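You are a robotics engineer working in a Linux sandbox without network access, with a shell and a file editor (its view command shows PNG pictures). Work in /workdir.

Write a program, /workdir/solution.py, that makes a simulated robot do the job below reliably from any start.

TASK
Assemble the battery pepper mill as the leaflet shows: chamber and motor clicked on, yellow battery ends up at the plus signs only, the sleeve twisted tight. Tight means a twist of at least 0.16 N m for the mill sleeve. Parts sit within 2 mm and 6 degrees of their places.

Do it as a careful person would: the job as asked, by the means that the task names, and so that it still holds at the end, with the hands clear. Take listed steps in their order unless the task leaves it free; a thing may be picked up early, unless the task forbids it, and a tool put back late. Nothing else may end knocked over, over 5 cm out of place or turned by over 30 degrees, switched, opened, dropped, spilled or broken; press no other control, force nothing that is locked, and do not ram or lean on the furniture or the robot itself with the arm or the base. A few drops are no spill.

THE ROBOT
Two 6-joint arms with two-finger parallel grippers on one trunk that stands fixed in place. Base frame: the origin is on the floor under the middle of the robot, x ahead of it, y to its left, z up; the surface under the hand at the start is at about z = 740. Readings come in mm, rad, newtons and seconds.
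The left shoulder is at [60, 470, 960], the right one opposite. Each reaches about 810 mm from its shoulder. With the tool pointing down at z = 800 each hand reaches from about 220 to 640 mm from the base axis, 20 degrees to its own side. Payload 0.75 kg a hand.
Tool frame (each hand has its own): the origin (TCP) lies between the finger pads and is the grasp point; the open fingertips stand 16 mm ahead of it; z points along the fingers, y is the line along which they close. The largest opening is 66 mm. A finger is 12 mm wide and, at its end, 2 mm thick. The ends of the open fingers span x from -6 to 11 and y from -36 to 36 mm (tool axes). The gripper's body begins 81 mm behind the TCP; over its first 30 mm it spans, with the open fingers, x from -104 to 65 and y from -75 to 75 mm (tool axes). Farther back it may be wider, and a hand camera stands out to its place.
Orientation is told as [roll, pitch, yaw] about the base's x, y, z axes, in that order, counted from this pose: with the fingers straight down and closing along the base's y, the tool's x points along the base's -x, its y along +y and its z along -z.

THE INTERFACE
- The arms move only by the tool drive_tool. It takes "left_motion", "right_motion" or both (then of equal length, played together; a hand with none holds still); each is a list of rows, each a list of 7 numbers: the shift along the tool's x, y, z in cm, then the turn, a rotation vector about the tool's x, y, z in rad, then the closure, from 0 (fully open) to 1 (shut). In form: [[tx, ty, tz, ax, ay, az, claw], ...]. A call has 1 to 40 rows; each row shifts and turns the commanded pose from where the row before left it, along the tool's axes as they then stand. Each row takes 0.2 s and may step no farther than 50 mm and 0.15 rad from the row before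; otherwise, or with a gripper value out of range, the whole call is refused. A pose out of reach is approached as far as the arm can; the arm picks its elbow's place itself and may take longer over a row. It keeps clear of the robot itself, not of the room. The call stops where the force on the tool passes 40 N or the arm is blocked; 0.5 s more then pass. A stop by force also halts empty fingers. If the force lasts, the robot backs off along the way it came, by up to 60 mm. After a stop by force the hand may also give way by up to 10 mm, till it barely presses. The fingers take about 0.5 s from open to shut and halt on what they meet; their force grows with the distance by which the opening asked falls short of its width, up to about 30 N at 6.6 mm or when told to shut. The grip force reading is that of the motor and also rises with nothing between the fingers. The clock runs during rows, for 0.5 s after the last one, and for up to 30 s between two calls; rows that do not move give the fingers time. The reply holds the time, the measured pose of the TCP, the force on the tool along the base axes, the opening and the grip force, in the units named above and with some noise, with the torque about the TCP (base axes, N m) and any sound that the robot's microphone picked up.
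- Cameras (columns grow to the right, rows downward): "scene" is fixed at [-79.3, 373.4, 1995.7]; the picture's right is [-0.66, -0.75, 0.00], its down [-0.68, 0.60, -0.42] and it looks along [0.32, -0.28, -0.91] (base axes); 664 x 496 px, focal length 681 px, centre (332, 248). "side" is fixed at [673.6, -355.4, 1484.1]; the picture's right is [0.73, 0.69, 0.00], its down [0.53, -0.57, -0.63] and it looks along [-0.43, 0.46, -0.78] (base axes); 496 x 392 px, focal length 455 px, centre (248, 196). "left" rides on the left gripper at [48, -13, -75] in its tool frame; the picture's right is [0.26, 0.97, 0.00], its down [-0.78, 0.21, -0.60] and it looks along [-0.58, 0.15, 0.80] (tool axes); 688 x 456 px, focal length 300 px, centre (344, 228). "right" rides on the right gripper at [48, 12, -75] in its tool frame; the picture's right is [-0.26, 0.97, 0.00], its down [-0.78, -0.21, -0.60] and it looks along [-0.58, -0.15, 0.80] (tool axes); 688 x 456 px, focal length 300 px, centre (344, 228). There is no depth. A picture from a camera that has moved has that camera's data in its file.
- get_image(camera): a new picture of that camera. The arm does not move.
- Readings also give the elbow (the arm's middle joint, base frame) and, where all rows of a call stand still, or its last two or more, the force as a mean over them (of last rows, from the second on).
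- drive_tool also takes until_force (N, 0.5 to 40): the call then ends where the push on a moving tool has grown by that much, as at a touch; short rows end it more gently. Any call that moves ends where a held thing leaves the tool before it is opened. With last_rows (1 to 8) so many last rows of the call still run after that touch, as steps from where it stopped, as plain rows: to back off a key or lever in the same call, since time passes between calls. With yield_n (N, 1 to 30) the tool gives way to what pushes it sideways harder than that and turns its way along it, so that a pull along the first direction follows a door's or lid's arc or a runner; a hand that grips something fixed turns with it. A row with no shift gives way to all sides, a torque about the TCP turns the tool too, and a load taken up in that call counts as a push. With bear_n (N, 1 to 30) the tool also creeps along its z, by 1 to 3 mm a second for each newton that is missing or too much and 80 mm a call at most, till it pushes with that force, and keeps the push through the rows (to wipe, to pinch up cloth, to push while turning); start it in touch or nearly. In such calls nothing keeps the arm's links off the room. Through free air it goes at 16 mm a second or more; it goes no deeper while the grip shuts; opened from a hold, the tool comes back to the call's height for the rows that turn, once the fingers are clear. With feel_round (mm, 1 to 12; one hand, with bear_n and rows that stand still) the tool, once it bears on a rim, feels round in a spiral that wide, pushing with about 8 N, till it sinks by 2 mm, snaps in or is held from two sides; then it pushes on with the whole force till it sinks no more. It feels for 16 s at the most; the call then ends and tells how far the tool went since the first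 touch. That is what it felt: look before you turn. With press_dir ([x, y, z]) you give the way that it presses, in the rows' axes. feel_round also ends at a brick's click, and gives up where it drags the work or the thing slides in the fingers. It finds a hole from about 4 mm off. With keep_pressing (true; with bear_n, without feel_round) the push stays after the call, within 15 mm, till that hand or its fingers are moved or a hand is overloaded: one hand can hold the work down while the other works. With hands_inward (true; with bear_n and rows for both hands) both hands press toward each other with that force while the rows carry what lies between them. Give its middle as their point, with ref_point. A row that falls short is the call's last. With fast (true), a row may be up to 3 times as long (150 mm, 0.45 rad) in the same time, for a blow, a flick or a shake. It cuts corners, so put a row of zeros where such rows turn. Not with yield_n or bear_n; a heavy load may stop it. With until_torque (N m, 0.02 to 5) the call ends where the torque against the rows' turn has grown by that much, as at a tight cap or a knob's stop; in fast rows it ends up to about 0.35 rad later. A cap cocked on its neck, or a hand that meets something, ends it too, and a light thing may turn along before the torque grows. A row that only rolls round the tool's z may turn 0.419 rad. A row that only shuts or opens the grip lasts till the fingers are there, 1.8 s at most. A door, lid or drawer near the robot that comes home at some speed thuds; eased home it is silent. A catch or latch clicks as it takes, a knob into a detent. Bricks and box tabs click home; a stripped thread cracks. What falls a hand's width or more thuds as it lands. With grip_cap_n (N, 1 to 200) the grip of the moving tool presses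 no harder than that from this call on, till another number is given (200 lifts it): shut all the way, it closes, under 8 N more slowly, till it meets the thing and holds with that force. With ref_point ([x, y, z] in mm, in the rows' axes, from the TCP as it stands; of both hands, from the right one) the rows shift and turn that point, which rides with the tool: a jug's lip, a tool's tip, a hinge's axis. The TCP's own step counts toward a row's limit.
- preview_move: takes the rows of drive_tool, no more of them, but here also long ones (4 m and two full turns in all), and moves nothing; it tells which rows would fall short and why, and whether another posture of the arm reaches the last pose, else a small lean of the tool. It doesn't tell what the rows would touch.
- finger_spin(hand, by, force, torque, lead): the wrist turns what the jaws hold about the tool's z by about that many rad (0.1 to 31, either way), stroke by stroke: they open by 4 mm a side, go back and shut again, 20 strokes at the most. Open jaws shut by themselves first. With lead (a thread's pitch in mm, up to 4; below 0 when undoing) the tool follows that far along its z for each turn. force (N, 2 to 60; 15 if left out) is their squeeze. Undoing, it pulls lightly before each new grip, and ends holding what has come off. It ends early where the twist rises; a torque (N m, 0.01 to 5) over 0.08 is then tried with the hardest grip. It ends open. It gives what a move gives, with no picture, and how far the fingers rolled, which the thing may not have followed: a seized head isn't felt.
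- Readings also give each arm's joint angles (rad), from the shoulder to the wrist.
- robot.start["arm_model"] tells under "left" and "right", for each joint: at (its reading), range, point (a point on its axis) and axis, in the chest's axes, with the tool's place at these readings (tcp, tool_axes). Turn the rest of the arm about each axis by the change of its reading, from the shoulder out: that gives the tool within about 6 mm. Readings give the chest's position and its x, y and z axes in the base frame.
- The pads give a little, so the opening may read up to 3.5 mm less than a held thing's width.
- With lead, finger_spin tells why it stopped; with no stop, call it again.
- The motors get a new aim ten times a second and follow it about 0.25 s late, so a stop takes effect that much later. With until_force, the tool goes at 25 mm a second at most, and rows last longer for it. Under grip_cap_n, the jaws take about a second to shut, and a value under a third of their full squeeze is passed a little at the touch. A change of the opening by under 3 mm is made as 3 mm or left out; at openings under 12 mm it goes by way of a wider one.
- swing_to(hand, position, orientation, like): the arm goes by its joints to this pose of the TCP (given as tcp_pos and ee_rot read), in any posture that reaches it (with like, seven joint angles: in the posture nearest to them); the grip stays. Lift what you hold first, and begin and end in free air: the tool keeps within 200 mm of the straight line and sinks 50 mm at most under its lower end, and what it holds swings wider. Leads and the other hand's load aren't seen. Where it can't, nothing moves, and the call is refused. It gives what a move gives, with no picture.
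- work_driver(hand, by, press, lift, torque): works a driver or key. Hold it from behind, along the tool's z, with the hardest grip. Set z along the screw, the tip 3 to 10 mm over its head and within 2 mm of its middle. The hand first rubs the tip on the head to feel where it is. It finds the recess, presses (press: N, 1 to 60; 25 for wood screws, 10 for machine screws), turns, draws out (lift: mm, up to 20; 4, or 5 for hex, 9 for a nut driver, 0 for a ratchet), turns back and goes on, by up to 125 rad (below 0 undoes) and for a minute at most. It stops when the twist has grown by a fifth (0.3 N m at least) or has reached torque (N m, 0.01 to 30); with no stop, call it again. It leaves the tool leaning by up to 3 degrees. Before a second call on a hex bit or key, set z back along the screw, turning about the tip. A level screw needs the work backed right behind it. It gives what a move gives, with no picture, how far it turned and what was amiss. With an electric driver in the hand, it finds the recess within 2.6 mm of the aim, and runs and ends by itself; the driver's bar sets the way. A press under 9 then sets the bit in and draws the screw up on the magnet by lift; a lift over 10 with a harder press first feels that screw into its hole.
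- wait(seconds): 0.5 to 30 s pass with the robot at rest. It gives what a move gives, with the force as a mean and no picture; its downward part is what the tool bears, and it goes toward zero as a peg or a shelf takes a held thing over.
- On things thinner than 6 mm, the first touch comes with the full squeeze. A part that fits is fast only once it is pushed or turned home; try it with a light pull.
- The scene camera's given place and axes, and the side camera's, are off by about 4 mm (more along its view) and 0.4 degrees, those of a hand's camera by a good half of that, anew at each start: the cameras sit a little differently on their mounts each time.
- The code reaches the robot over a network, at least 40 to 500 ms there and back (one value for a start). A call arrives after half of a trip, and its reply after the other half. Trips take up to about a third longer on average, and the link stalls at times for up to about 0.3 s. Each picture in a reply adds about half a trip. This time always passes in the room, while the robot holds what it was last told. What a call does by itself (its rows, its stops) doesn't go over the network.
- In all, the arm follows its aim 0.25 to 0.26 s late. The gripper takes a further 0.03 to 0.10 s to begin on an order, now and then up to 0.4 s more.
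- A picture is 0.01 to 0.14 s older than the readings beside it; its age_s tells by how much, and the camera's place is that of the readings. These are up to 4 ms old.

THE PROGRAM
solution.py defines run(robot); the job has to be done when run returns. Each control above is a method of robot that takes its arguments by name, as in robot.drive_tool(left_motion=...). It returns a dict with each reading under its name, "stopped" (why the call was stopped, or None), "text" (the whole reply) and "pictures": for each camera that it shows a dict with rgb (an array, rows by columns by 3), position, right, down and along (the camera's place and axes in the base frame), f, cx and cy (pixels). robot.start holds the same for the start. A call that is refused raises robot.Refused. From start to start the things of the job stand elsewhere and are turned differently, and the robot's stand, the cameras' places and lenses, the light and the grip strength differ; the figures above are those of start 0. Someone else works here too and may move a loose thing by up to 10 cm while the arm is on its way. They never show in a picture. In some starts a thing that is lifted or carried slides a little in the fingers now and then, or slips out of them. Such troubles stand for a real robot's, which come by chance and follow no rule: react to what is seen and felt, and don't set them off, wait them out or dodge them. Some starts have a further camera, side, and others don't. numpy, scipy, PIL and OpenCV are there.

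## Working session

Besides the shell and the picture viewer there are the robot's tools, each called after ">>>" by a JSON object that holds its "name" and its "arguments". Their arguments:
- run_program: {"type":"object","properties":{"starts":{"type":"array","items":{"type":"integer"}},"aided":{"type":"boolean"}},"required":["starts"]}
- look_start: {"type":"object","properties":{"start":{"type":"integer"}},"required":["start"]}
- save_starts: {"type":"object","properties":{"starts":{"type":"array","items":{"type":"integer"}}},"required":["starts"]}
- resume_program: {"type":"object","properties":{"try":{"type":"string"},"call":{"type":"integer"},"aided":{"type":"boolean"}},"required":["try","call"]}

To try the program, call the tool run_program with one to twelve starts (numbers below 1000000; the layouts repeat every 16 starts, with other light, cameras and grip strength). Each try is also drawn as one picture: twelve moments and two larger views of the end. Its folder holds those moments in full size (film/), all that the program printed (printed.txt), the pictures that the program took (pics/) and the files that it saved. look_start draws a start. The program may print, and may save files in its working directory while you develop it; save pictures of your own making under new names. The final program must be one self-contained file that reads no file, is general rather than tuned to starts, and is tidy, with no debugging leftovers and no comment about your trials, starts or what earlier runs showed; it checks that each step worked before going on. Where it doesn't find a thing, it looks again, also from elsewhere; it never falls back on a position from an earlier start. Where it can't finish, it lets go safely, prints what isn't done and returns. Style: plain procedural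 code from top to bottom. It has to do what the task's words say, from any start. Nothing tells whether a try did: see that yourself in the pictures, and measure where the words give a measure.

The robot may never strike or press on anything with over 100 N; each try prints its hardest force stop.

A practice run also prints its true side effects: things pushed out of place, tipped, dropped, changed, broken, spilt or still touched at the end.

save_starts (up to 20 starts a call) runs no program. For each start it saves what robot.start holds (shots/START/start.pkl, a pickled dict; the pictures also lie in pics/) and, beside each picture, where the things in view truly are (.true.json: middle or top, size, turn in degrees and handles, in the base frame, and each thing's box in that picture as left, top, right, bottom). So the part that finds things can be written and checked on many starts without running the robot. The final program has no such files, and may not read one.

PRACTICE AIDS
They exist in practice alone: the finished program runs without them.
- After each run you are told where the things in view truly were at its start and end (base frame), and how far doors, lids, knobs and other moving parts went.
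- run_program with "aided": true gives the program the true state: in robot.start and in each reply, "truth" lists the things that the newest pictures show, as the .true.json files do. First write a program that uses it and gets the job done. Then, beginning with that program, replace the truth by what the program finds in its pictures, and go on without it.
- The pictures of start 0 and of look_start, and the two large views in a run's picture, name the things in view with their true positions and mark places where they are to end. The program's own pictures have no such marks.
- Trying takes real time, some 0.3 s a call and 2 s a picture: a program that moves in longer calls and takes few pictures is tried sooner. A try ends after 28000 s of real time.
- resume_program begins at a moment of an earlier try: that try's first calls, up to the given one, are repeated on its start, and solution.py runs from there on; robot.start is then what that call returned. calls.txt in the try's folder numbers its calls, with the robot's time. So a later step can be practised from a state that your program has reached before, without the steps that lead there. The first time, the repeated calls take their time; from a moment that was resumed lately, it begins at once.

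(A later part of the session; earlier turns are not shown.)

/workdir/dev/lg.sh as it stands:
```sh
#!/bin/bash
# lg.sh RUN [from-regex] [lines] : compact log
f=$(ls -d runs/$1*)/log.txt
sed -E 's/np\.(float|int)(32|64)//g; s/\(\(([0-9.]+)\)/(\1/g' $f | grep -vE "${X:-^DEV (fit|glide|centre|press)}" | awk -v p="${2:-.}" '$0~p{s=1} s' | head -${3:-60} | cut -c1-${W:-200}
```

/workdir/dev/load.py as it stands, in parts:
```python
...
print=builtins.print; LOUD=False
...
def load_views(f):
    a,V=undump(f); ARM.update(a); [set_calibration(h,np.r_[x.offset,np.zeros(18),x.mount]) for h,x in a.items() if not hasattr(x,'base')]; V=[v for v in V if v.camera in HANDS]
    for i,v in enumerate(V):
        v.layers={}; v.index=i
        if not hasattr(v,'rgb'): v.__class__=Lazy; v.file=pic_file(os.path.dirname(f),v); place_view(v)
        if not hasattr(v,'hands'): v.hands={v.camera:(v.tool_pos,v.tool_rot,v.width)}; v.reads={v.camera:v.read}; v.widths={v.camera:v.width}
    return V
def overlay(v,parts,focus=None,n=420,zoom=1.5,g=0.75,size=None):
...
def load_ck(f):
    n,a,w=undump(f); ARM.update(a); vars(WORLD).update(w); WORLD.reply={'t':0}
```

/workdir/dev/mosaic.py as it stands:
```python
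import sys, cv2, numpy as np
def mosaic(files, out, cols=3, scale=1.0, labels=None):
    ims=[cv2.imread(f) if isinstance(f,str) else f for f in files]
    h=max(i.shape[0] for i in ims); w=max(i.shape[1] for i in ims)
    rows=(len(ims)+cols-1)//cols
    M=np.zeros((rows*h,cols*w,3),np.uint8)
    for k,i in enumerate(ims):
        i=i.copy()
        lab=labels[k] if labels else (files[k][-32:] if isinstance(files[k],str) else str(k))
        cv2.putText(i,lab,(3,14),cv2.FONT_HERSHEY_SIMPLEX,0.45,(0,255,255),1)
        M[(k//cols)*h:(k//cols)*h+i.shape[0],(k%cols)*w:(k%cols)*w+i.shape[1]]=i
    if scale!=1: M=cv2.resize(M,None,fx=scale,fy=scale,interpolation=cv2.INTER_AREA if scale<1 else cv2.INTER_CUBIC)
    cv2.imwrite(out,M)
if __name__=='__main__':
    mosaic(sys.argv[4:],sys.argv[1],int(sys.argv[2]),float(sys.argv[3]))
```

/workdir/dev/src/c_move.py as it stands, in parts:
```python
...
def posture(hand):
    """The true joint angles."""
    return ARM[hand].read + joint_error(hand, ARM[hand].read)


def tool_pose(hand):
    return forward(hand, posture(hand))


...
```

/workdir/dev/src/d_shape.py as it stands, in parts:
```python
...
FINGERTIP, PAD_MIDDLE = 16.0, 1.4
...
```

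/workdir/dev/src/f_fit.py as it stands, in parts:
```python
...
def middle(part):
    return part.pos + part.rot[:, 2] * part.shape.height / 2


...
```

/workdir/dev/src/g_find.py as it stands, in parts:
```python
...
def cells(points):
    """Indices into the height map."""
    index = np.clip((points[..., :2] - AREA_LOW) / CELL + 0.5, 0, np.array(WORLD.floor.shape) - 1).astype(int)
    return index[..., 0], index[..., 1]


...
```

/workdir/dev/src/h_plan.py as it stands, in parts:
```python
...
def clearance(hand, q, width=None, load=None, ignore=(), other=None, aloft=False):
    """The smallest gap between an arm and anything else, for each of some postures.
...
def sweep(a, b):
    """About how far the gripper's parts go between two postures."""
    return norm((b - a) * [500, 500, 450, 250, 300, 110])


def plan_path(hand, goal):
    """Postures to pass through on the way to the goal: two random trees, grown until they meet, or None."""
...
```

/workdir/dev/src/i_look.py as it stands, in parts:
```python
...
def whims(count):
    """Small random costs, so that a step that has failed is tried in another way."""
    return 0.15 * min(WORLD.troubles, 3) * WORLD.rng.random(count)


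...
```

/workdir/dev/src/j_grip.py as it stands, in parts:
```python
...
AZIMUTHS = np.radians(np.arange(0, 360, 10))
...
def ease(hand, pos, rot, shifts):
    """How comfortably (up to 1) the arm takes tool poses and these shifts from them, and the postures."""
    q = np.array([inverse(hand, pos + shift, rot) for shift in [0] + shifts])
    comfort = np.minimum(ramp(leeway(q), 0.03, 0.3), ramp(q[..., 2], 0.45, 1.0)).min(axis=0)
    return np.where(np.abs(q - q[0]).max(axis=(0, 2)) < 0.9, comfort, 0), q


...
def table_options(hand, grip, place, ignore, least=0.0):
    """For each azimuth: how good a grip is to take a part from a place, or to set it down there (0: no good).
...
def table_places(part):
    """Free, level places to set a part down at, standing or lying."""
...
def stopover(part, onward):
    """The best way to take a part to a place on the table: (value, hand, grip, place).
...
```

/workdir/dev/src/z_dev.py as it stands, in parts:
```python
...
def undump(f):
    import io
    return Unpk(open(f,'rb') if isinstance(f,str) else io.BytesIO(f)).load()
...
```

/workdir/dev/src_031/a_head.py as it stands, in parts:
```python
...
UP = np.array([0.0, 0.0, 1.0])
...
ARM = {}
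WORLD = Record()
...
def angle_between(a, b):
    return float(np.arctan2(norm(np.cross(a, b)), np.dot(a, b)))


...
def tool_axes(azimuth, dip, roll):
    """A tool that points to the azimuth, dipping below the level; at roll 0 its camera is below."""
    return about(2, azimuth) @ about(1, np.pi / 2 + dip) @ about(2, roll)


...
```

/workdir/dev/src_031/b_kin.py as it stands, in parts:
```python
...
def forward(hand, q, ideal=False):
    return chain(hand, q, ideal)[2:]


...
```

View /workdir/dev/m1.png

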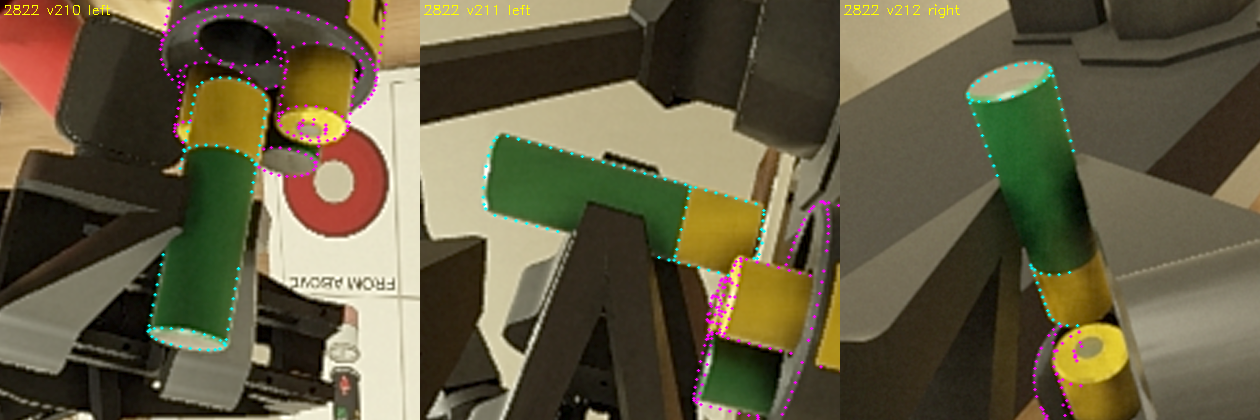

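```bash
cd /workdir && X='^DEV (fit|centre|press|arrived|labels)' W=300 dev/lg.sh 035_start160 '^DEV examine battery' 16;  echo; X='^DEV (fit|centre|press|arrived|labels)' W=300 dev/lg.sh 035_start159 '^DEV examine battery' 400 | awk '/CHECKPOINT 2[0-9]/{s=1} s' | head -50
```

```text
DEV examine battery [(0.53, 186, 90), (0.47, 183, 90)] [0.  0.  0.1] [295.2 -95.5 757.3]
DEV polarity 0.9057061026657854
DEV plan battery 0.55 right (90, 12.3) 728.1
DEV locate battery 1 1 0.53 0.32 0.54 0.53 0.26 0.18 0.53 best 0.53 [-0.5 -0.2  0.6] 0.1
DEV glide 36.0(1.6,0.0|5) 27.8(1.4,0.0|4) 21.6(1.5,0.0|4) 15.9(0.8,0.0|5) 12.1(0.6,0.0|4) 8.5(0.2,0.0|4) 6.1(0.3,0.0|4) 3.2(1.8,0.0|3) 1.3(2.1,0.0|4) -0.6(0.7,0.0|4)
DEV closed battery 12.7 27.2
DEV locate battery 1 1 0.63 0.62 0.63 0.31 0.28 0.27 0.20 0.08 0.18 0.04 0.20 0.12 best 0.63 [-0.1  0.1  0.6] 1.6
DEV locate battery 1 1 0.48 0.53 0.26 0.23 0.21 0.20 0.21 0.42 0.21 0.13 0.20 0.04 best 0.50 [-10.3   0.3   5.5] 56.1
765 s: the battery has slid in the fingers
CHECKPOINT 13 call 514 t 770.1
=== mill 5 [366.5  98.7 739.9] cpu 114 MB 448
DEV plan battery 0.0 None None 770.1
DEV detour 0.0 None None battery
770 s: there is no way to take the battery to its place
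CHECKPOINT 14 call 517 t 783.1
=== mill 5 [366.5  98.7 739.9] cpu 124 MB 448

CHECKPOINT 20 call 796 t 1140.0
=== mill 7 [287.1 150.7 740.1] cpu 165 MB 453
DEV plan battery 1.0 left (157, 12.3) 1140.0
DEV locate battery 1 1 0.54 0.07 0.05 0.18 0.23 0.21 0.24 0.17 0.24 0.27 0.44 0.29 best 0.65 [ 3.4  0.2 -9.5] 96.9
1152 s: the battery has slid in the fingers
CHECKPOINT 21 call 803 t 1157.6
=== mill 7 [287.1 150.7 740.1] cpu 170 MB 453
DEV plan battery 0.82 left (106, 12.3) 1157.6
DEV locate battery 1 1 0.60 0.61 0.57 0.23 0.27 0.15 0.27 0.11 0.14 0.06 0.08 0.35 best 0.60 [-0.7 -0.2  1.5] 1.3
DEV locate battery 7 2 0.39 0.38 0.39 0.06 0.39 0.39 0.25 best 0.39 [-0.6 -0.7  0.6] 0.1
DEV glide 17.9(2.6,0.0|2) 17.9(1.3,0.0|2) 13.0(0.9,0.0|2) 11.4(1.7,0.0|4) 8.7(1.6,0.0|3) 5.7(0.5,0.0|3) 3.1(0.4,0.0|2) 1.4(1.8,0.0|3) 0.9(1.0,0.9|3) -0.3(0.2,0.0|4)
DEV lined [True, True, True] [ 0.2 -0.3  0.2] 0.52 0.46
DEV glide 12.5(0.5,0.0|3) 10.3(0.4,0.0|3) 7.3(1.1,0.0|3) 5.4(1.1,0.0|4) 3.0(1.4,0.0|4) 1.5(0.2,0.0|2) 1.5(1.2,1.5|4)
DEV height 34.5 entry 36 goal 33.0 [1.3 0.4 2.1]
1208 s: the battery stops 35 mm over its place
CHECKPOINT 22 call 842 t 1214.2
=== mill 7 [286.7 151.5 740.5] cpu 179 MB 453
   #843 drive_tool {}: stopped in row 13 (left hand): the force on the tool passed its limit at 40 N (the readings are from after the stop); the commanded pose is now the measured one
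1218 s: the left hand was stopped: stopped in row 13 (left hand): the force on the tool passed its limit at 40 N (the readings are from after the stop); the commanded pose is now the measured one
1225 s: the left hand finds no way to lay the battery down
CHECKPOINT 23 call 851 t 1228.2
=== mill 7 [286.7 151.5 740.5] cpu 180 MB 453
DEV plan battery 0.82 left (105, 12.3) 1228.2
DEV locate battery 1 1 0.14 0.11 0.24 0.11 0.40 0.10 0.41 0.08 0.21 0.06 0.13 0.29 best 0.48 [2.9 0.4 9.3] 95.2
1239 s: the battery has slid in the fingers
CHECKPOINT 24 call 858 t 1244.2
=== mill 7 [286.7 151.5 740.5] cpu 185 MB 453
DEV plan battery 1.0 left (159, 12.3) 1244.2
DEV locate battery 1 1 0.62 0.32 0.19 0.31 0.30 0.32 0.26 0.27 0.21 0.32 0.20 0.18 best 0.62 [-1.  -0.3  2.1] 1.5
DEV locate battery 7 2 0.40 0.12 0.39 0.39 0.12 0.40 0.40 best 0.40 [-0.3 -1.3 -0.4] 0.5
DEV glide 22.1(0.8,0.0|-2) 16.9(2.2,0.0|-2) 12.7(1.0,0.0|1) 9.3(0.3,0.0|1) 8.1(1.1,0.0|-0) 5.3(0.6,0.0|-1) 3.7(0.8,0.0|1) 1.6(1.5,0.0|5) -2.8(1.7,0.0|3)
1284 s: the pictures do not show the mill and its next part as they should be
CHECKPOINT 25 call 885 t 1290.2
=== mill 7 [286.2 149.9 740. ] cpu 195 MB 453
DEV plan battery 1.0 left (158, 12.3) 1290.2
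DEV locate battery 1 1 0.60 0.36 0.18 0.38 0.29 0.38 0.16 0.32 0.13 0.20 0.21 0.12 best 0.61 [-3.9  0.6  9.4] 0.3
1304 s: the battery has slid in the fingers
CHECKPOINT 26 call 894 t 1311.0
=== mill 7 [286.2 149.9 740. ] cpu 200 MB 453
DEV glide 56.9(0.5,0.0|2) 48.3(1.1,0.0|2) 44.5(3.8,0.0|4) 42.5(0.9,0.0|2) 33.6(2.7,0.0|4) 32.3(2.0,0.0|2) 26.8(1.3,0.0|4) 18.4(2.2,0.0|3) 14.3(1.3,0.0|4) 14.2(1.0,3.5|7)
1331 s: the battery is not where it was taken to be
CHECKPOINT 27 call 913 t 1334.3
=== mill 7 [286.2 149.9 740. ] cpu 202 MB 453
DEV locate sleeve 1 5 0.55 best 0.55 [-0.3 -2.8  0.2] 0.3
DEV locate battery 1 5 0.47 best 0.47 [-0.5 -3.8 -0.2] 0.0
DEV locate battery 7 5 0.52 best 0.52 [0.5 0.5 0.3] 0.3
DEV locate battery 7 5 0.02 best 0.30 [0. 0. 0.] 0.0
DEV locate battery 7 5 0.52 best 0.52 [0.9 2.4 0.3] 0.3
DEV locate battery 7 5 0.05 best 0.30 [0. 0. 0.] 0.0
DEV locate battery 7 4 0.04 best 0.30 [0. 0. 0.] 0.0
```

```bash
cd /workdir && cat > dev/holds.py <<'EOF'
# collects the check_hold cases of runs: (part before, view)
exec(open('dev/load.py').read())
def cases(run):
    V=load_views(run+'/views.pkl'); F=undump(run+'/fits.pkl'); out=[]; i=0
    while i<len(F):
        P,vs=F[i]
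        if len(P)==1 and P[0].hand and len(vs)==1 and i+77<len(F) and all(F[j][1]==vs and len(F[j][0])==1 for j in range(i,i+78)):
            out.append((i,V[vs[0]],[F[j][0][0] for j in range(i+1,i+78,2)])); i+=78
        else: i+=1
    return out
if __name__=='__main__':
    ims=[];labs=[]
    for r in sys.argv[1:]:
        for i,v,T in cases(glob.glob('runs/%s*'%r)[0]):
            b=max(range(39),key=lambda k:T[k].score-0.04*(k>0))
            print(r,i,T[0].shape.name,'first %.2f/%d'%(T[0].score,T[0].support),'best',b,'%.2f/%d'%(T[b].score,T[b].support),round(np.degrees(angle_between(T[0].rot[:,2],T[b].rot[:,2]))))
            if b and len(ims)<12:
                for k in (0,b): ims.append(overlay(v,[T[k]],focus=T[k],n=300,zoom=1.7)); labs.append('%s %d k%d %.2f'%(r[-3:],i,k,T[k].score))
    mosaic(ims,'dev/m1.png',4,labels=labs)
EOF
python3 dev/holds.py 035_start160 035_start159
```

```text
035_start160 67 foot first 0.57/248 best 0 0.57/248 0
035_start160 145 foot first 0.55/247 best 0 0.55/247 0
035_start160 274 burr ring first 0.61/128 best 0 0.61/128 0
035_start160 352 burr ring first 0.62/126 best 0 0.62/126 0
035_start160 497 burr shaft first 0.51/126 best 0 0.51/126 0
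035_start160 575 burr shaft first 0.49/126 best 0 0.49/126 0
035_start160 720 chamber first 0.64/281 best 0 0.64/281 0
035_start160 798 chamber first 0.73/279 best 0 0.73/279 0
035_start160 940 motor first 0.51/256 best 0 0.51/256 0
035_start160 1018 motor first 0.48/256 best 0 0.48/256 0
035_start160 1175 battery first 0.63/90 best 0 0.63/90 0
035_start160 1253 battery first 0.48/89 best 20 0.54/58 56
035_start159 136 foot first 0.53/230 best 0 0.53/230 0
035_start159 214 foot first 0.51/230 best 0 0.51/230 0
035_start159 417 burr ring first 0.71/110 best 0 0.71/110 0
035_start159 495 burr ring first 0.67/109 best 0 0.67/109 0
035_start159 640 burr shaft first 0.56/113 best 0 0.56/113 0
035_start159 718 burr shaft first 0.47/116 best 0 0.47/116 0
035_start159 863 chamber first 0.73/280 best 0 0.73/280 0
035_start159 941 chamber first 0.77/279 best 0 0.77/279 0
035_start159 1083 motor first 0.47/304 best 0 0.47/304 0
035_start159 1161 motor first 0.59/307 best 0 0.59/307 0
035_start159 1318 battery first 0.56/114 best 0 0.56/114 0
035_start159 1396 battery first 0.55/111 best 0 0.55/111 0
035_start159 1541 battery first 0.56/90 best 0 0.56/90 0
035_start159 1619 battery first 0.76/84 best 0 0.76/84 0
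035_start159 1764 battery first 0.64/80 best 0 0.64/80 0
035_start159 1842 battery first 0.35/75 best 25 0.51/63 96
035_start159 1920 battery first 0.54/61 best 37 0.69/87 96
035_start159 1998 battery first 0.60/82 best 0 0.60/82 0
035_start159 2092 battery first 0.14/78 best 25 0.52/68 95
035_start159 2170 battery first 0.62/65 best 0 0.62/65 0
035_start159 2264 battery first 0.60/63 best 13 0.65/51 0
035_start159 2399 battery first 0.52/85 best 0 0.52/85 0
035_start159 2477 battery first 0.61/82 best 0 0.61/82 0
```

View /workdir/dev/m1.png

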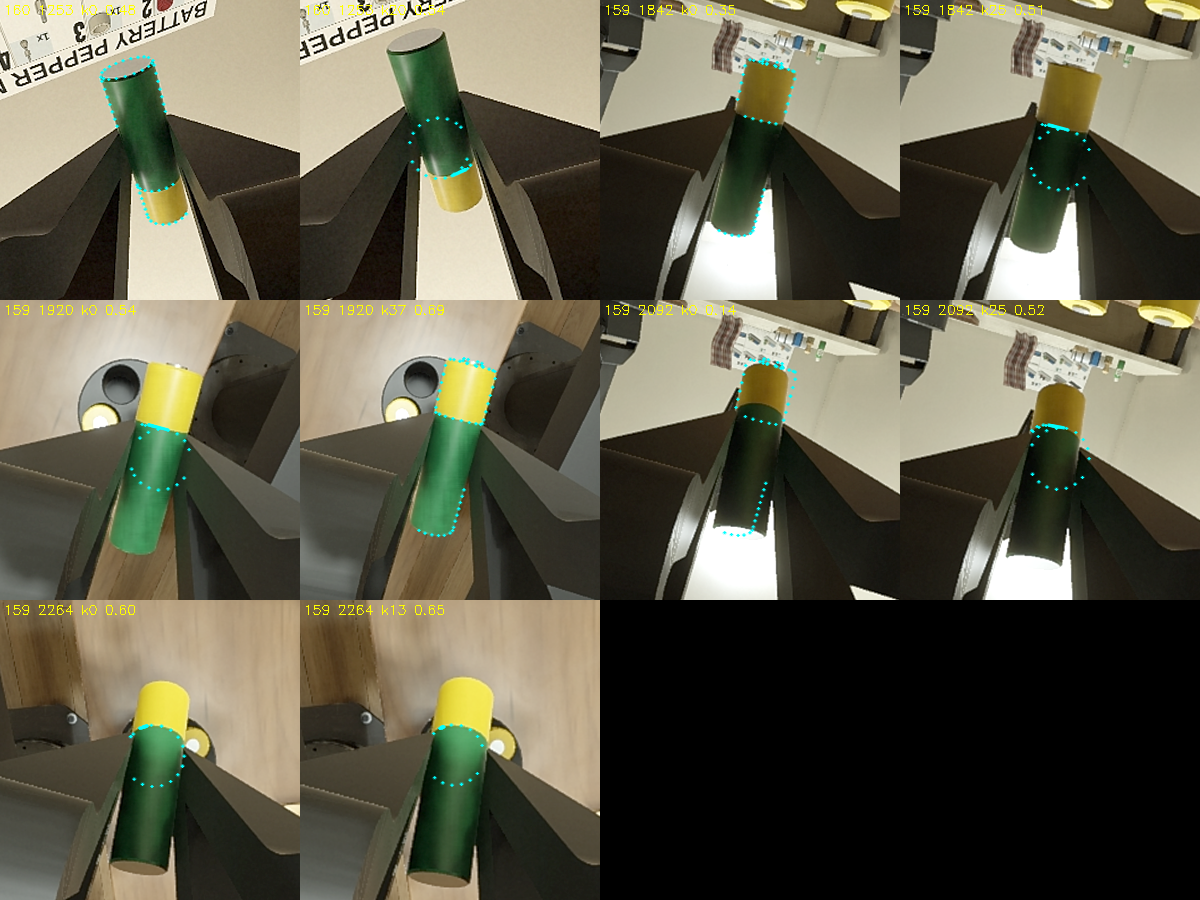

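```bash
cd /workdir && sed -n '838,848p' runs/035_start159/calls.txt | cut -c1-260; ls runs/035_start159/film | head -30; cat > /tmp/t3.py <<'EOF'
exec(open('dev/load.py').read())
load_ck('runs/035_start159/ck_22.pkl')
h='left'; part=ARM[h].held
print(posture(h), tool_pose(h), posture('right'), tool_pose('right')[0], WORLD.troubles)
place=stopover(part,lambda p:1.0)[3]; print(middle(place),place.rot[:,2])
value,q=table_options(h,part,place,[part])
worth = value * (1 - whims(len(value))) - np.nan_to_num(sweep(q[2], posture(h))) / 20000
i=np.argsort(-np.where(value > 0, worth, -9))[0]
path=plan_path(h,q[2][i]); a=posture(h)
for b in path:
    L=np.linspace(a,b,12); print(np.c_[L,forward(h,L)[0],clearance(h,L,load=part)].round(2)); a=b
EOF
python3 /tmp/t3.py; cat dev/src/c_move.py
```

```text
838 1209.2 s wait
839 1210.5 s wait
840 1211.8 s drive_tool
841 1213.0 s drive_tool
842 1214.2 s wait
843 1218.3 s drive_tool
844 1219.5 s wait
845 1220.8 s drive_tool
846 1222.0 s wait
847 1223.3 s drive_tool
848 1224.6 s drive_tool
00_0s.png
01_48s.png
02_94s.png
03_175s.png
04_274s.png
05_424s.png
06_647s.png
07_846s.png
08_1057s.png
09_1238s.png
10_1531s.png
11_1823s.png
[ 0.41  0.3   1.92  1.18  1.64 -2.25] (array([285.59, 168.63, 994.89]), array([[ 0.15,  0.76, -0.63],
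       [ 0.21, -0.65, -0.73],
       [-0.97, -0.02, -0.26]])) [ 0.86  0.8   1.22  1.47  1.15 -0.38] [308.07  97.43 943.97] 3
[290. -30. 747.] [-0.87 -0.5   0.  ]
[[  0.41   0.3    1.92   1.18   1.64  -2.25 285.59 168.63 994.89  31.14]
 [  0.46   0.34   1.86   1.12   1.61  -1.99 285.69 156.65 980.87  20.26]
 [  0.51   0.38   1.8    1.06   1.57  -1.73 285.97 144.52 966.87   7.67]
 [  0.55   0.41   1.75   1.     1.54  -1.47 286.43 132.15 952.99  -0.85]
 [  0.6    0.45   1.69   0.94   1.51  -1.21 287.03 119.4  939.34   3.54]
 [  0.64   0.49   1.63   0.88   1.48  -0.95 287.7  106.19 926.01  -5.75]
 [  0.69   0.52   1.57   0.82   1.45  -0.68 288.37  92.4  913.1  -12.89]
 [  0.74   0.56   1.51   0.76   1.41  -0.42 288.93  77.97 900.71 -19.21]
 [  0.78   0.59   1.45   0.7    1.38  -0.16 289.24  62.82 888.93 -21.29]
 [  0.83   0.63   1.39   0.64   1.35   0.1  289.17  46.92 877.84 -21.04]
 [  0.87   0.67   1.33   0.58   1.32   0.36 288.55  30.23 867.53 -22.14]
 [  0.92   0.7    1.27   0.52   1.29   0.62 287.23  12.76 858.06 -35.92]]
[[  0.92   0.7    1.27   0.52   1.29   0.62 287.23  12.76 858.06 -35.92]
 [  0.92   0.7    1.27   0.52   1.29   0.64 289.77  12.47 859.12 -35.81]
 [  0.92   0.7    1.26   0.51   1.29   0.65 292.33  12.19 860.21 -35.69]
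 [  0.92   0.7    1.25   0.5    1.29   0.67 294.89  11.91 861.33 -35.57]
 [  0.92   0.7    1.25   0.49   1.28   0.68 297.46  11.64 862.46 -35.45]
 [  0.92   0.7    1.24   0.48   1.28   0.69 300.03  11.38 863.62 -35.32]
 [  0.92   0.7    1.23   0.47   1.28   0.71 302.61  11.12 864.79 -35.19]
 [  0.91   0.7    1.23   0.47   1.28   0.72 305.2   10.86 866.   -35.06]
 [  0.91   0.7    1.22   0.46   1.28   0.73 307.79  10.62 867.22 -34.92]
 [  0.91   0.7    1.22   0.45   1.28   0.75 310.39  10.38 868.47 -33.64]
 [  0.91   0.7    1.21   0.44   1.28   0.76 312.99  10.14 869.74 -31.89]
 [  0.91   0.7    1.2    0.43   1.28   0.78 315.6    9.92 871.03 -31.61]]
[[  0.91   0.7    1.2    0.43   1.28   0.78 315.6    9.92 871.03 -31.61]
 [  0.91   0.7    1.2    0.43   1.28   0.79 315.5    9.06 870.4  -30.9 ]
 [  0.92   0.7    1.2    0.43   1.28   0.8  315.39   8.2  869.78 -31.29]
 [  0.92   0.71   1.19   0.42   1.28   0.81 315.28   7.34 869.15 -31.87]
 [  0.92   0.71   1.19   0.42   1.28   0.82 315.17   6.48 868.53 -32.45]
 [  0.92   0.71   1.19   0.42   1.27   0.83 315.05   5.62 867.91 -33.02]
 [  0.92   0.71   1.18   0.42   1.27   0.84 314.94   4.76 867.29 -33.6 ]
 [  0.93   0.72   1.18   0.41   1.27   0.85 314.82   3.9  866.66 -34.18]
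 [  0.93   0.72   1.18   0.41   1.27   0.86 314.69   3.04 866.04 -34.76]
 [  0.93   0.72   1.17   0.41   1.27   0.87 314.57   2.18 865.42 -35.33]
 [  0.93   0.72   1.17   0.41   1.27   0.88 314.44   1.32 864.8  -35.91]
 [  0.93   0.73   1.17   0.4    1.27   0.89 314.31   0.45 864.18 -36.49]]
[[  0.93   0.73   1.17   0.4    1.27   0.89 314.31   0.45 864.18 -36.49]
 [  0.94   0.73   1.17   0.4    1.27   0.91 313.02   0.09 860.7  -39.78]
 [  0.94   0.74   1.16   0.39   1.27   0.94 311.71  -0.25 857.22 -40.43]
 [  0.95   0.75   1.16   0.39   1.27   0.96 310.4   -0.57 853.75 -40.28]
 [  0.95   0.75   1.16   0.38   1.27   0.98 309.07  -0.87 850.27 -40.16]
 [  0.95   0.76   1.16   0.38   1.27   1.01 307.74  -1.14 846.8  -40.07]
 [  0.96   0.77   1.16   0.37   1.27   1.03 306.4   -1.4  843.34 -40.01]
 [  0.96   0.78   1.15   0.37   1.27   1.05 305.05  -1.64 839.88 -39.97]
 [  0.97   0.78   1.15   0.36   1.27   1.08 303.69  -1.85 836.42 -39.96]
 [  0.97   0.79   1.15   0.36   1.27   1.1  302.33  -2.04 832.96 -40.7 ]
 [  0.98   0.8    1.15   0.35   1.27   1.12 300.96  -2.21 829.51 -41.68]
 [  0.98   0.8    1.15   0.35   1.27   1.15 299.57  -2.36 826.06 -41.71]]
[[  0.98   0.8    1.15   0.35   1.27   1.15 299.57  -2.36 826.06 -41.71]
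 [  0.98   0.81   1.14   0.34   1.26   1.18 299.06  -4.73 823.77 -42.38]
 [  0.99   0.82   1.13   0.34   1.25   1.21 298.52  -7.1  821.47 -43.03]
 [  1.     0.82   1.13   0.33   1.25   1.23 297.96  -9.47 819.19 -43.65]
 [  1.     0.83   1.12   0.33   1.24   1.26 297.38 -11.84 816.9  -44.24]
 [  1.01   0.84   1.12   0.32   1.23   1.29 296.77 -14.21 814.63 -44.81]
 [  1.01   0.84   1.11   0.32   1.23   1.32 296.14 -16.57 812.35 -45.35]
 [  1.02   0.85   1.1    0.31   1.22   1.35 295.49 -18.94 810.08 -45.86]
 [  1.02   0.86   1.1    0.31   1.21   1.38 294.81 -21.3  807.82 -46.35]
 [  1.03   0.86   1.09   0.3    1.21   1.41 294.11 -23.66 805.56 -46.81]
 [  1.03   0.87   1.09   0.3    1.2    1.44 293.38 -26.02 803.31 -45.93]
 [  1.04   0.88   1.08   0.29   1.2    1.47 292.63 -28.38 801.07 -46.6 ]]
# ---------------------------------------------------------------- moving the arms

# Friction lets each joint trail its command either way, the more the farther out the hand's weight hangs.
# The shoulder also sags.
PLAY = np.array([0.0017, 0.0055, 0.002, 0.0018, 0.0035, 0.0025])
PLAY_PER_MM = np.array([0, 2.7e-5, 1.4e-5, 0, 0, 0])
SAG = np.array([0, 0.008, 0, 0, 0, 0])
STIFFNESS = np.array([150.0, 200.0, 330.0, 50.0, 90.0, 40.0]) * 1000
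LEVER = np.array([500.0, 500.0, 400.0, 200.0, 250.0, 60.0])


def take_readings(reply):
    for hand, arm in ARM.items():
        arm.read_pos = np.array(reply[hand + '_tcp_pos'])
        arm.read_rot = (Rotation.from_euler('xyz', reply[hand + '_ee_rot']).as_matrix()
                        @ np.diag([-1.0, 1.0, -1.0]))
        joints = np.delete(reply[hand + '_joint angles'], 2)
        arm.read = posture_near(hand, arm.read_pos, arm.read_rot, joints, ideal=True)
        arm.width = reply[hand + '_width']
        arm.force = np.array(reply[hand + '_ft_force'])
        arm.moment = np.array(reply[hand + '_moment'])
    WORLD.reply = reply
    WORLD.sounds += ''.join(line for line in reply['text'].splitlines() if line.startswith('heard'))
    return reply


def start_arms(robot):
    WORLD.robot, WORLD.sounds = robot, ''
    for hand in HANDS:
        ARM[hand] = Record(claw=0.0, held=None, adrift=False, ways=np.zeros(6), sag=SAG, biases=[])
        set_calibration(hand, np.zeros(30))
    take_readings(robot.start)
    for arm in ARM.values():
        arm.command = arm.read.copy()


def posture(hand):
    """The true joint angles."""
    return ARM[hand].read + joint_error(hand, ARM[hand].read)


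def tool_pose(hand):
    return forward(hand, posture(hand))


def rows_through(hand, commands):
    """Rows of drive_tool that take the command through these postures, straight in joint space."""
    arm = ARM[hand]
    rows, last = [], arm.command
    for command in commands:
        for count in itertools.count(max(1, int(np.abs(command - last).max() / 0.2 + 0.999))):
            pos, rot = forward(hand, np.linspace(last, command, count + 1), ideal=True)
            shifts = np.einsum('nji,nj->ni', rot[:-1], np.diff(pos, axis=0))
            turns = turn_vector(rot[:-1].transpose(0, 2, 1) @ rot[1:])
            if norm(shifts).max() < 48 and norm(turns).max() < 0.145:
                break
        rows += np.c_[shifts / 10, turns, np.full(count, arm.claw)].tolist()
        last = command
    return rows


def drive(hand, commands, rest=0, **options):
    """Plays a list of commanded postures, and then some rows at rest."""
    arm = ARM[hand]
    rows = rows_through(hand, commands) + [[0.0] * 6 + [arm.claw]] * rest
    for first in range(0, len(rows), 40):
        reply = take_readings(WORLD.robot.drive_tool(**{hand + '_motion': rows[first:first + 40]}, **options))
        if reply['stopped'] or any(key.startswith(hand + ' hand') for key in reply):
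            arm.command, arm.ways, arm.adrift = arm.read.copy(), np.zeros(6), not reply['stopped']
            raise Trouble(f'the {hand} hand was stopped: {reply["stopped"] or "a row fell short"}')
    arm.command = ([arm.command] + commands)[-1]


def anchor(hand):
    """Makes the commanded pose known again, after a row fell short, by commanding the pose that is read."""
    arm = ARM[hand]
    command = arm.read.copy()
    take_readings(WORLD.robot.swing_to(
        hand=hand, position=WORLD.reply[hand + '_tcp_pos'], orientation=WORLD.reply[hand + '_ee_rot'],
        like=WORLD.reply[hand + '_joint angles']))
    arm.command, arm.adrift = command, False


def pause():
    take_readings(WORLD.robot.wait(seconds=0.5))


def joint_play(hand, q):
    pos, rot = forward(hand, q)
    return PLAY + PLAY_PER_MM * np.abs(jacobian(hand, q, pos - 130 * rot[:, 2])[2])


def follow(hand, path, fine=False):
    """Moves along true postures, taking up the play of each joint that has to move.

    A fine move builds on the present command, so that it also makes up for a steady error.
    """
    arm, play, first = ARM[hand], joint_play(hand, path[-1]), posture(hand)
    lag = arm.command - arm.read
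    slack = np.where(SAG > 0, np.clip(lag + arm.sag, -play, play), arm.ways * play)
    last, commands, error = first, [], lag - slack if fine else -SAG
    for q in path:
        moving = np.abs(q - last) * LEVER > 0.1
        slack = np.where(moving, np.sign(q - last) * play, slack)
        last = np.where(moving, q, last)
        commands.append(last - joint_error(hand, last) + slack + error)
    drive(hand, commands)
    arm.ways = np.sign(slack)
    sag = np.clip(arm.ways * play - arm.command + arm.read, 0, 2.3 * SAG)
    arm.sag = np.where((posture(hand) - first) * arm.ways * LEVER > 1, 0.4 * arm.sag + 0.6 * sag, arm.sag)


def nudge(hand, point, shift, rot):
    """A short step of a point of the tool. A stiff joint is not turned back a little if the others can step in."""
    q, (pos, axes), weight = posture(hand), tool_pose(hand), np.array([1, 1, 1, 70, 70, 70])
    jac = jacobian(hand, q, pos + axes @ point) * weight[:, None]
    wanted = np.r_[shift, 0.5 * turn_vector(rot @ axes.T)] * weight
    change = np.linalg.solve(jac, wanted)
    idle = (change * ARM[hand].ways < 0) & (np.abs(change) < joint_play(hand, q)) & (PLAY_PER_MM > 0)
    instead = np.linalg.lstsq(jac * ~idle, wanted, rcond=None)[0]
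    will_do = norm(jac[:3] @ instead - shift) < max(0.5, 0.45 * norm(shift))
    follow(hand, [q + (instead if will_do else change)], fine=True)


def pose_error(hand, pos, rot, point=np.zeros(3)):
    """How far a point of the tool (tool frame) is from where this pose puts it, and the angle."""
    p, r = tool_pose(hand)
    return pos + rot @ point - p - r @ point, norm(turn_vector(rot @ r.T))


def set_opening(hand, width, **options):
    ARM[hand].claw = float(np.clip(1 - width / FULL_OPENING, 0, 1))
    drive(hand, [], rest=1, **options)
```

```bash
cd /workdir && grep -n -A1 "no room" runs/035_start162/log.txt | head -3;  cat > /tmp/t3.py <<'EOF'
exec(open('dev/load.py').read())
load_ck('runs/035_start162/ck_23.pkl')
h='right'; part=ARM[h].held
P=list(table_places(part)); print(len(P))
for place in P[::12]:
    rot=tool_axes(AZIMUTHS, np.pi / 2, 0.0)
    pos = np.r_[middle(place)[:2], WORLD.floor[cells(middle(place))] + FINGERTIP + 3]
    value, q = ease(h, pos, rot, [part.shape.height * UP])
    print(middle(place), value.max(), table_options(h,part,place,[part])[0].max())
EOF
python3 /tmp/t3.py; X='^DEV (fit|centre|press|arrived|labels)' W=300 dev/lg.sh 035_start153 'CHECKPOINT 21' 50 | grep -B12 -A12 "1279 s"
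```

```text
2547:1535 s: there is no room to lay the battery down
2548-CHECKPOINT 24 call 971 t 1540.5
--
68
[395. 195. 757.] 0.0 0.0
[335. 240. 757.] 0.0 0.0
[455. 240. 757.] 0.0 0.0
[395. 285. 757.] 0.0 0.0
[455. 120. 747.] 0.0 0.0
[260. 210. 747.] 0.0 0.0
CHECKPOINT 21 call 877 t 1258.6
=== mill 8 [406.6  90.9 739.6] cpu 179 MB 473
DEV locate battery 9 2 0.45 0.45 0.45 0.45 0.45 0.45 0.45 best 0.45 [ 0.  -0.   0.5] 0.2
DEV seated? [(0.41, 74), (0.23, 82), (0.14, 121), (0.12, 170), (0.16, 199)] 0.14157754010695184
1279 s: the battery is not where it was taken to be
CHECKPOINT 22 call 890 t 1286.6
=== mill 8 [406.6  90.8 740.2] cpu 185 MB 473
DEV locate sleeve 1 5 0.67 best 0.67 [ 0.3 -0.1  0. ] 0.3
DEV locate battery 8 5 0.48 best 0.48 [-0.6 -0.5  0.2] 0.3
DEV locate battery 8 5 0.48 best 0.48 [ 3.9 -9.   0.2] 0.3
DEV locate battery 8 5 0.03 best 0.30 [0. 0. 0.] 0.0
DEV locate battery 8 2 0.04 best 0.30 [0. 0. 0.] 0.0
DEV locate battery 8 5 0.05 best 0.30 [0. 0. 0.] 0.0
DEV locate battery 8 5 0.06 best 0.30 [0. 0. 0.] 0.0
DEV seated? [(0.45, 106), (0.19, 129), (0.16, 149), (0.15, 209), (0.23, 250)] 0.28276503821867727
CHECKPOINT 23 call 975 t 1413.3
=== mill 8 [406.1  90.3 740.3] cpu 198 MB 475
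```

```bash
cd /workdir && X='^DEV (fit|centre|press|arrived|labels)' W=250 dev/lg.sh 035_start145 'DEV detour' 70 | cut -c1-200
```

```text
DEV detour 0.35711318276364146 right [260. -60. 766.] sleeve
DEV locate sleeve 1 1 0.82 0.81 0.59 0.82 0.78 0.48 0.81 best 0.82 [-0.4  0.1  0.4] 0.2
DEV glide 70.9(1.4,0.0|8) 61.5(2.1,0.0|9) 51.6(2.7,0.0|9) 51.4(0.0,0.0|9) 43.3(0.8,0.0|10) 35.2(1.7,0.0|10) 27.6(0.9,0.0|10) 21.0(0.4,0.0|11) 15.6(2.2,0.0|7) 11.0(1.2,0.0|10) 8.2(0.9,0.0|11) 6.4(0.3,0
DEV closed sleeve 50.4 28.7
DEV locate sleeve 1 1 0.66 0.66 0.66 0.30 0.30 0.16 0.28 0.18 0.12 0.18 0.03 0.06 best 0.66 [ 1.3 -0.1  0.7] 0.1
DEV locate sleeve 1 1 0.66 0.66 0.66 0.21 0.26 0.13 0.21 0.19 0.13 0.07 0.04 0.05 best 0.66 [-0.4 -0.1 -0.1] 0.8
DEV glide 47.9(0.3,0.0|-6) 44.1(0.7,0.0|3) 36.5(1.2,0.0|4) 26.7(1.7,0.0|3) 18.8(2.0,0.0|3) 14.3(0.3,0.0|3) 9.9(0.3,0.0|3) 7.6(0.7,0.0|3) 6.6(1.7,0.0|4) 4.5(0.6,0.0|2) 2.8(0.3,0.0|3) 1.7(0.7,0.0|4) 1.5
CHECKPOINT 21 call 865 t 1508.3
=== mill 9 [300.5 112.7 739.8] cpu 197 MB 446
DEV locate sleeve 1 2 0.59 0.59 0.59 0.59 0.59 0.50 0.59 best 0.59 [ 1.1 -0.1  0.1] 0.1
DEV examine sleeve [(0.62, 459, 90), (0.34, 460, 90)] [-0.  -0.1 -0. ] [261.3 -59.2 765.3]
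DEV plan sleeve 0.46 right (105, 4) 1523.4
DEV locate sleeve 1 1 0.75 0.74 0.76 0.58 0.76 0.75 0.43 best 0.75 [-0.1  0.2  0.9] 0.1
DEV glide 70.9(2.9,0.0|3) 69.3(0.6,0.0|2) 63.1(1.4,0.0|4) 54.8(0.5,0.0|4) 47.2(0.3,0.0|4) 39.2(0.8,0.0|3) 30.9(0.6,0.0|4) 23.3(0.9,0.0|4) 18.1(1.1,0.0|4) 11.7(1.5,0.0|4) 9.0(2.0,0.0|4) 5.2(0.7,0.0|2) 
DEV closed sleeve 49.9 29.8
DEV locate sleeve 1 1 0.64 0.64 0.64 0.19 0.25 0.08 0.20 0.02 0.09 0.04 0.16 0.06 best 0.64 [ 0.8 -0.1  0.6] 0.2
DEV locate sleeve 1 1 0.65 0.64 0.64 0.21 0.25 0.12 0.23 0.08 0.12 0.03 0.21 0.06 best 0.65 [-1.8 -0.1 -0.3] 0.3
DEV locate battery 9 2 0.39 0.39 0.37 0.13 0.38 0.38 0.38 best 0.39 [ 0.5 -1.5 -1.1] 0.0
DEV glide 17.9(4.6,0.0|1) 16.3(1.1,0.0|2) 11.3(0.9,0.0|2) 7.7(0.6,0.0|4) 5.1(0.5,0.0|3) 3.4(0.7,0.0|4) 2.2(0.6,0.0|4) -0.5(0.9,0.0|3)
1611 s: the pictures do not show the mill and its next part as they should be
CHECKPOINT 22 call 931 t 1618.7
=== mill 9 [300.3 111.2 738.1] cpu 212 MB 446
DEV plan sleeve 0.62 right (105, 4) 1618.7
DEV locate sleeve 1 1 0.66 0.65 0.65 0.27 0.28 0.14 0.25 0.09 0.11 0.03 0.21 0.05 best 0.66 [-0.7 -0.1 -0. ] 0.2
DEV locate battery 9 2 0.39 0.39 0.39 0.39 0.39 0.39 0.38 best 0.39 [ 0.9 -0.2 -0.3] 0.3
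DEV glide 19.1(2.6,0.0|1) 18.4(1.1,0.0|3) 13.1(0.3,0.0|3) 10.0(0.5,0.0|4) 4.0(0.7,0.0|3) 1.8(1.0,0.0|2) 0.5(0.8,0.0|4) -1.5(0.4,0.0|4)
1661 s: the pictures do not show the mill and its next part as they should be
CHECKPOINT 23 call 961 t 1668.3
=== mill 9 [300.3 111.2 737.7] cpu 219 MB 446
DEV plan sleeve 0.51 right (105, 4) 1668.3
DEV locate sleeve 1 1 0.66 0.64 0.65 0.20 0.26 0.11 0.24 0.02 0.12 0.02 0.21 0.06 best 0.66 [-1.1 -0.1 -0.1] 0.2
DEV locate battery 9 2 0.29 0.29 0.29 0.30 0.30 0.10 0.22 best 0.30 [0. 0. 0.] 0.0
1688 s: the mill is not where it was taken to be
CHECKPOINT 24 call 976 t 1694.9
=== mill 9 [300.3 111.2 737.7] cpu 224 MB 446
DEV locate battery 9 4 0.40 best 0.40 [1.3 1.1 2.7] 0.7
DEV locate battery 9 5 0.01 best 0.30 [0. 0. 0.] 0.0
DEV locate battery 9 5 0.02 best 0.30 [0. 0. 0.] 0.0
DEV locate battery 9 4 0.06 best 0.30 [0. 0. 0.] 0.0
DEV locate battery 9 2 0.03 best 0.30 [0. 0. 0.] 0.0
DEV locate battery 9 5 0.04 best 0.30 [0. 0. 0.] 0.0
DEV locate battery 9 5 0.04 best 0.30 [0. 0. 0.] 0.0
DEV locate battery 9 1 0.03 best 0.30 [0. 0. 0.] 0.0
DEV locate battery 9 5 0.02 best 0.30 [0. 0. 0.] 0.0
CHECKPOINT 25 call 1056 t 1833.6
=== mill 9 [301.6 112.  740.4] cpu 236 MB 462
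DEV locate sleeve 1 1 0.69 0.69 0.69 0.27 0.27 0.24 0.27 0.03 0.13 0.05 0.13 0.06 best 0.69 [ 1.3  0.1 -0.5] 0.2
DEV glide 47.1(3.2,0.0|3) 46.8(2.1,0.0|0) 40.5(2.0,0.0|4) 31.2(0.1,0.0|4) 23.4(0.7,0.0|2) 17.1(0.4,0.0|3) 12.3(0.5,0.0|3) 10.2(0.9,0.0|3) 5.4(2.0,0.0|3) 3.6(2.0,0.0|3) 2.9(1.5,0.0|4) 2.0(0.8,0.0|3) 1.
CHECKPOINT 26 call 1077 t 1864.7
=== mill 9 [301.6 112.  740.4] cpu 239 MB 462
DEV locate sleeve 1 2 0.65 0.65 0.64 0.65 0.65 0.64 0.65 best 0.65 [ 0.8 -0.2  0.5] 0.6
DEV examine sleeve [(0.67, 351, 90), (0.41, 433, 90)] [-0.2  0.  -0.1] [261.  -59.6 765.7]
DEV plan sleeve 0.62 right (90, 4) 1877.6
DEV locate sleeve 1 1 0.60 0.59 0.40 0.60 0.60 0.61 0.61 best 0.60 [-0.7 -1.1 -0.2] 0.1
DEV glide 63.3(4.3,0.0|3) 62.9(2.2,0.0|3) 56.4(0.6,0.0|4) 48.7(0.7,0.0|4) 42.0(0.7,0.0|3) 34.0(0.7,0.0|3) 26.8(0.9,0.0|4) 20.0(0.3,0.0|4) 13.7(0.7,0.0|3) 9.5(0.8,0.0|3) 7.3(0.5,0.0|3) 3.1(1.7,0.0|3) 2
DEV closed sleeve 48.5 30.6
DEV locate sleeve 1 1 0.61 0.61 0.61 0.10 0.21 0.00 0.14 0.17 0.10 0.24 0.09 0.11 best 0.61 [-1.1  0.1 -0.4] 0.1
DEV locate sleeve 1 1 0.48 0.47 0.47 0.12 0.11 0.00 0.09 0.10 0.08 0.10 0.05 0.11 best 0.48 [-0.3 -0.1  0. ] 0.1
DEV locate battery 9 2 0.36 0.34 0.35 0.34 0.06 0.35 0.35 best 0.36 [-0.2 -0.9 -1.2] 0.1
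DEV glide 12.5(1.0,0.0|0) 10.9(1.4,0.0|3) 7.0(1.7,0.0|2) 5.9(1.1,0.0|3) 5.1(1.6,0.0|3) 2.2(0.2,0.0|0) 0.8(0.8,0.0|2) -0.2(0.5,0.0|2)
DEV lined [True, True, True] [-0.2 -0.9 -1. ] 0.58 0.35
DEV glide 116.8(1.8,0.0|1) 111.9(1.2,0.0|4) 103.3(1.1,0.0|3) 95.7(0.6,0.0|3) 87.1(0.8,0.0|2) 78.5(1.3,0.0|3) 70.3(0.9,0.0|3) 60.9(0.9,0.0|2) 53.2(0.6,0.0|3) 44.1(0.6,0.0|3) 36.5(0.5,0.0|3) 27.1(0.9,0.
DEV height 0.4 entry 91 goal 0.0 [-6.  -5.5  7.3]
CHECKPOINT 27 call 1170 t 2002.8
=== mill 9 [300.5 112.1 739.4] cpu 252 MB 462
DEV locate sleeve 10 2 0.51 0.51 0.50 0.51 0.51 0.52 0.05 best 0.51 [0.9 0.7 0.5] 0.1
DEV seated? [(0.57, 414), (0.4, 435), (0.37, 429), (0.36, 416), (0.35, 405), (0.32, 408), (0.28, 422), (0.26, 426), (0.24, 430), (0.21, 426), (0.2, 378), (0.18, 336)] 
DEV off seat sleeve [-0.2  0.  -1.1] 0.2 0.57 413 
CHECKPOINT 28 call 1180 t 2033.7
=== mill 10 [301.4 112.9 740.5] cpu 257 MB 462
```

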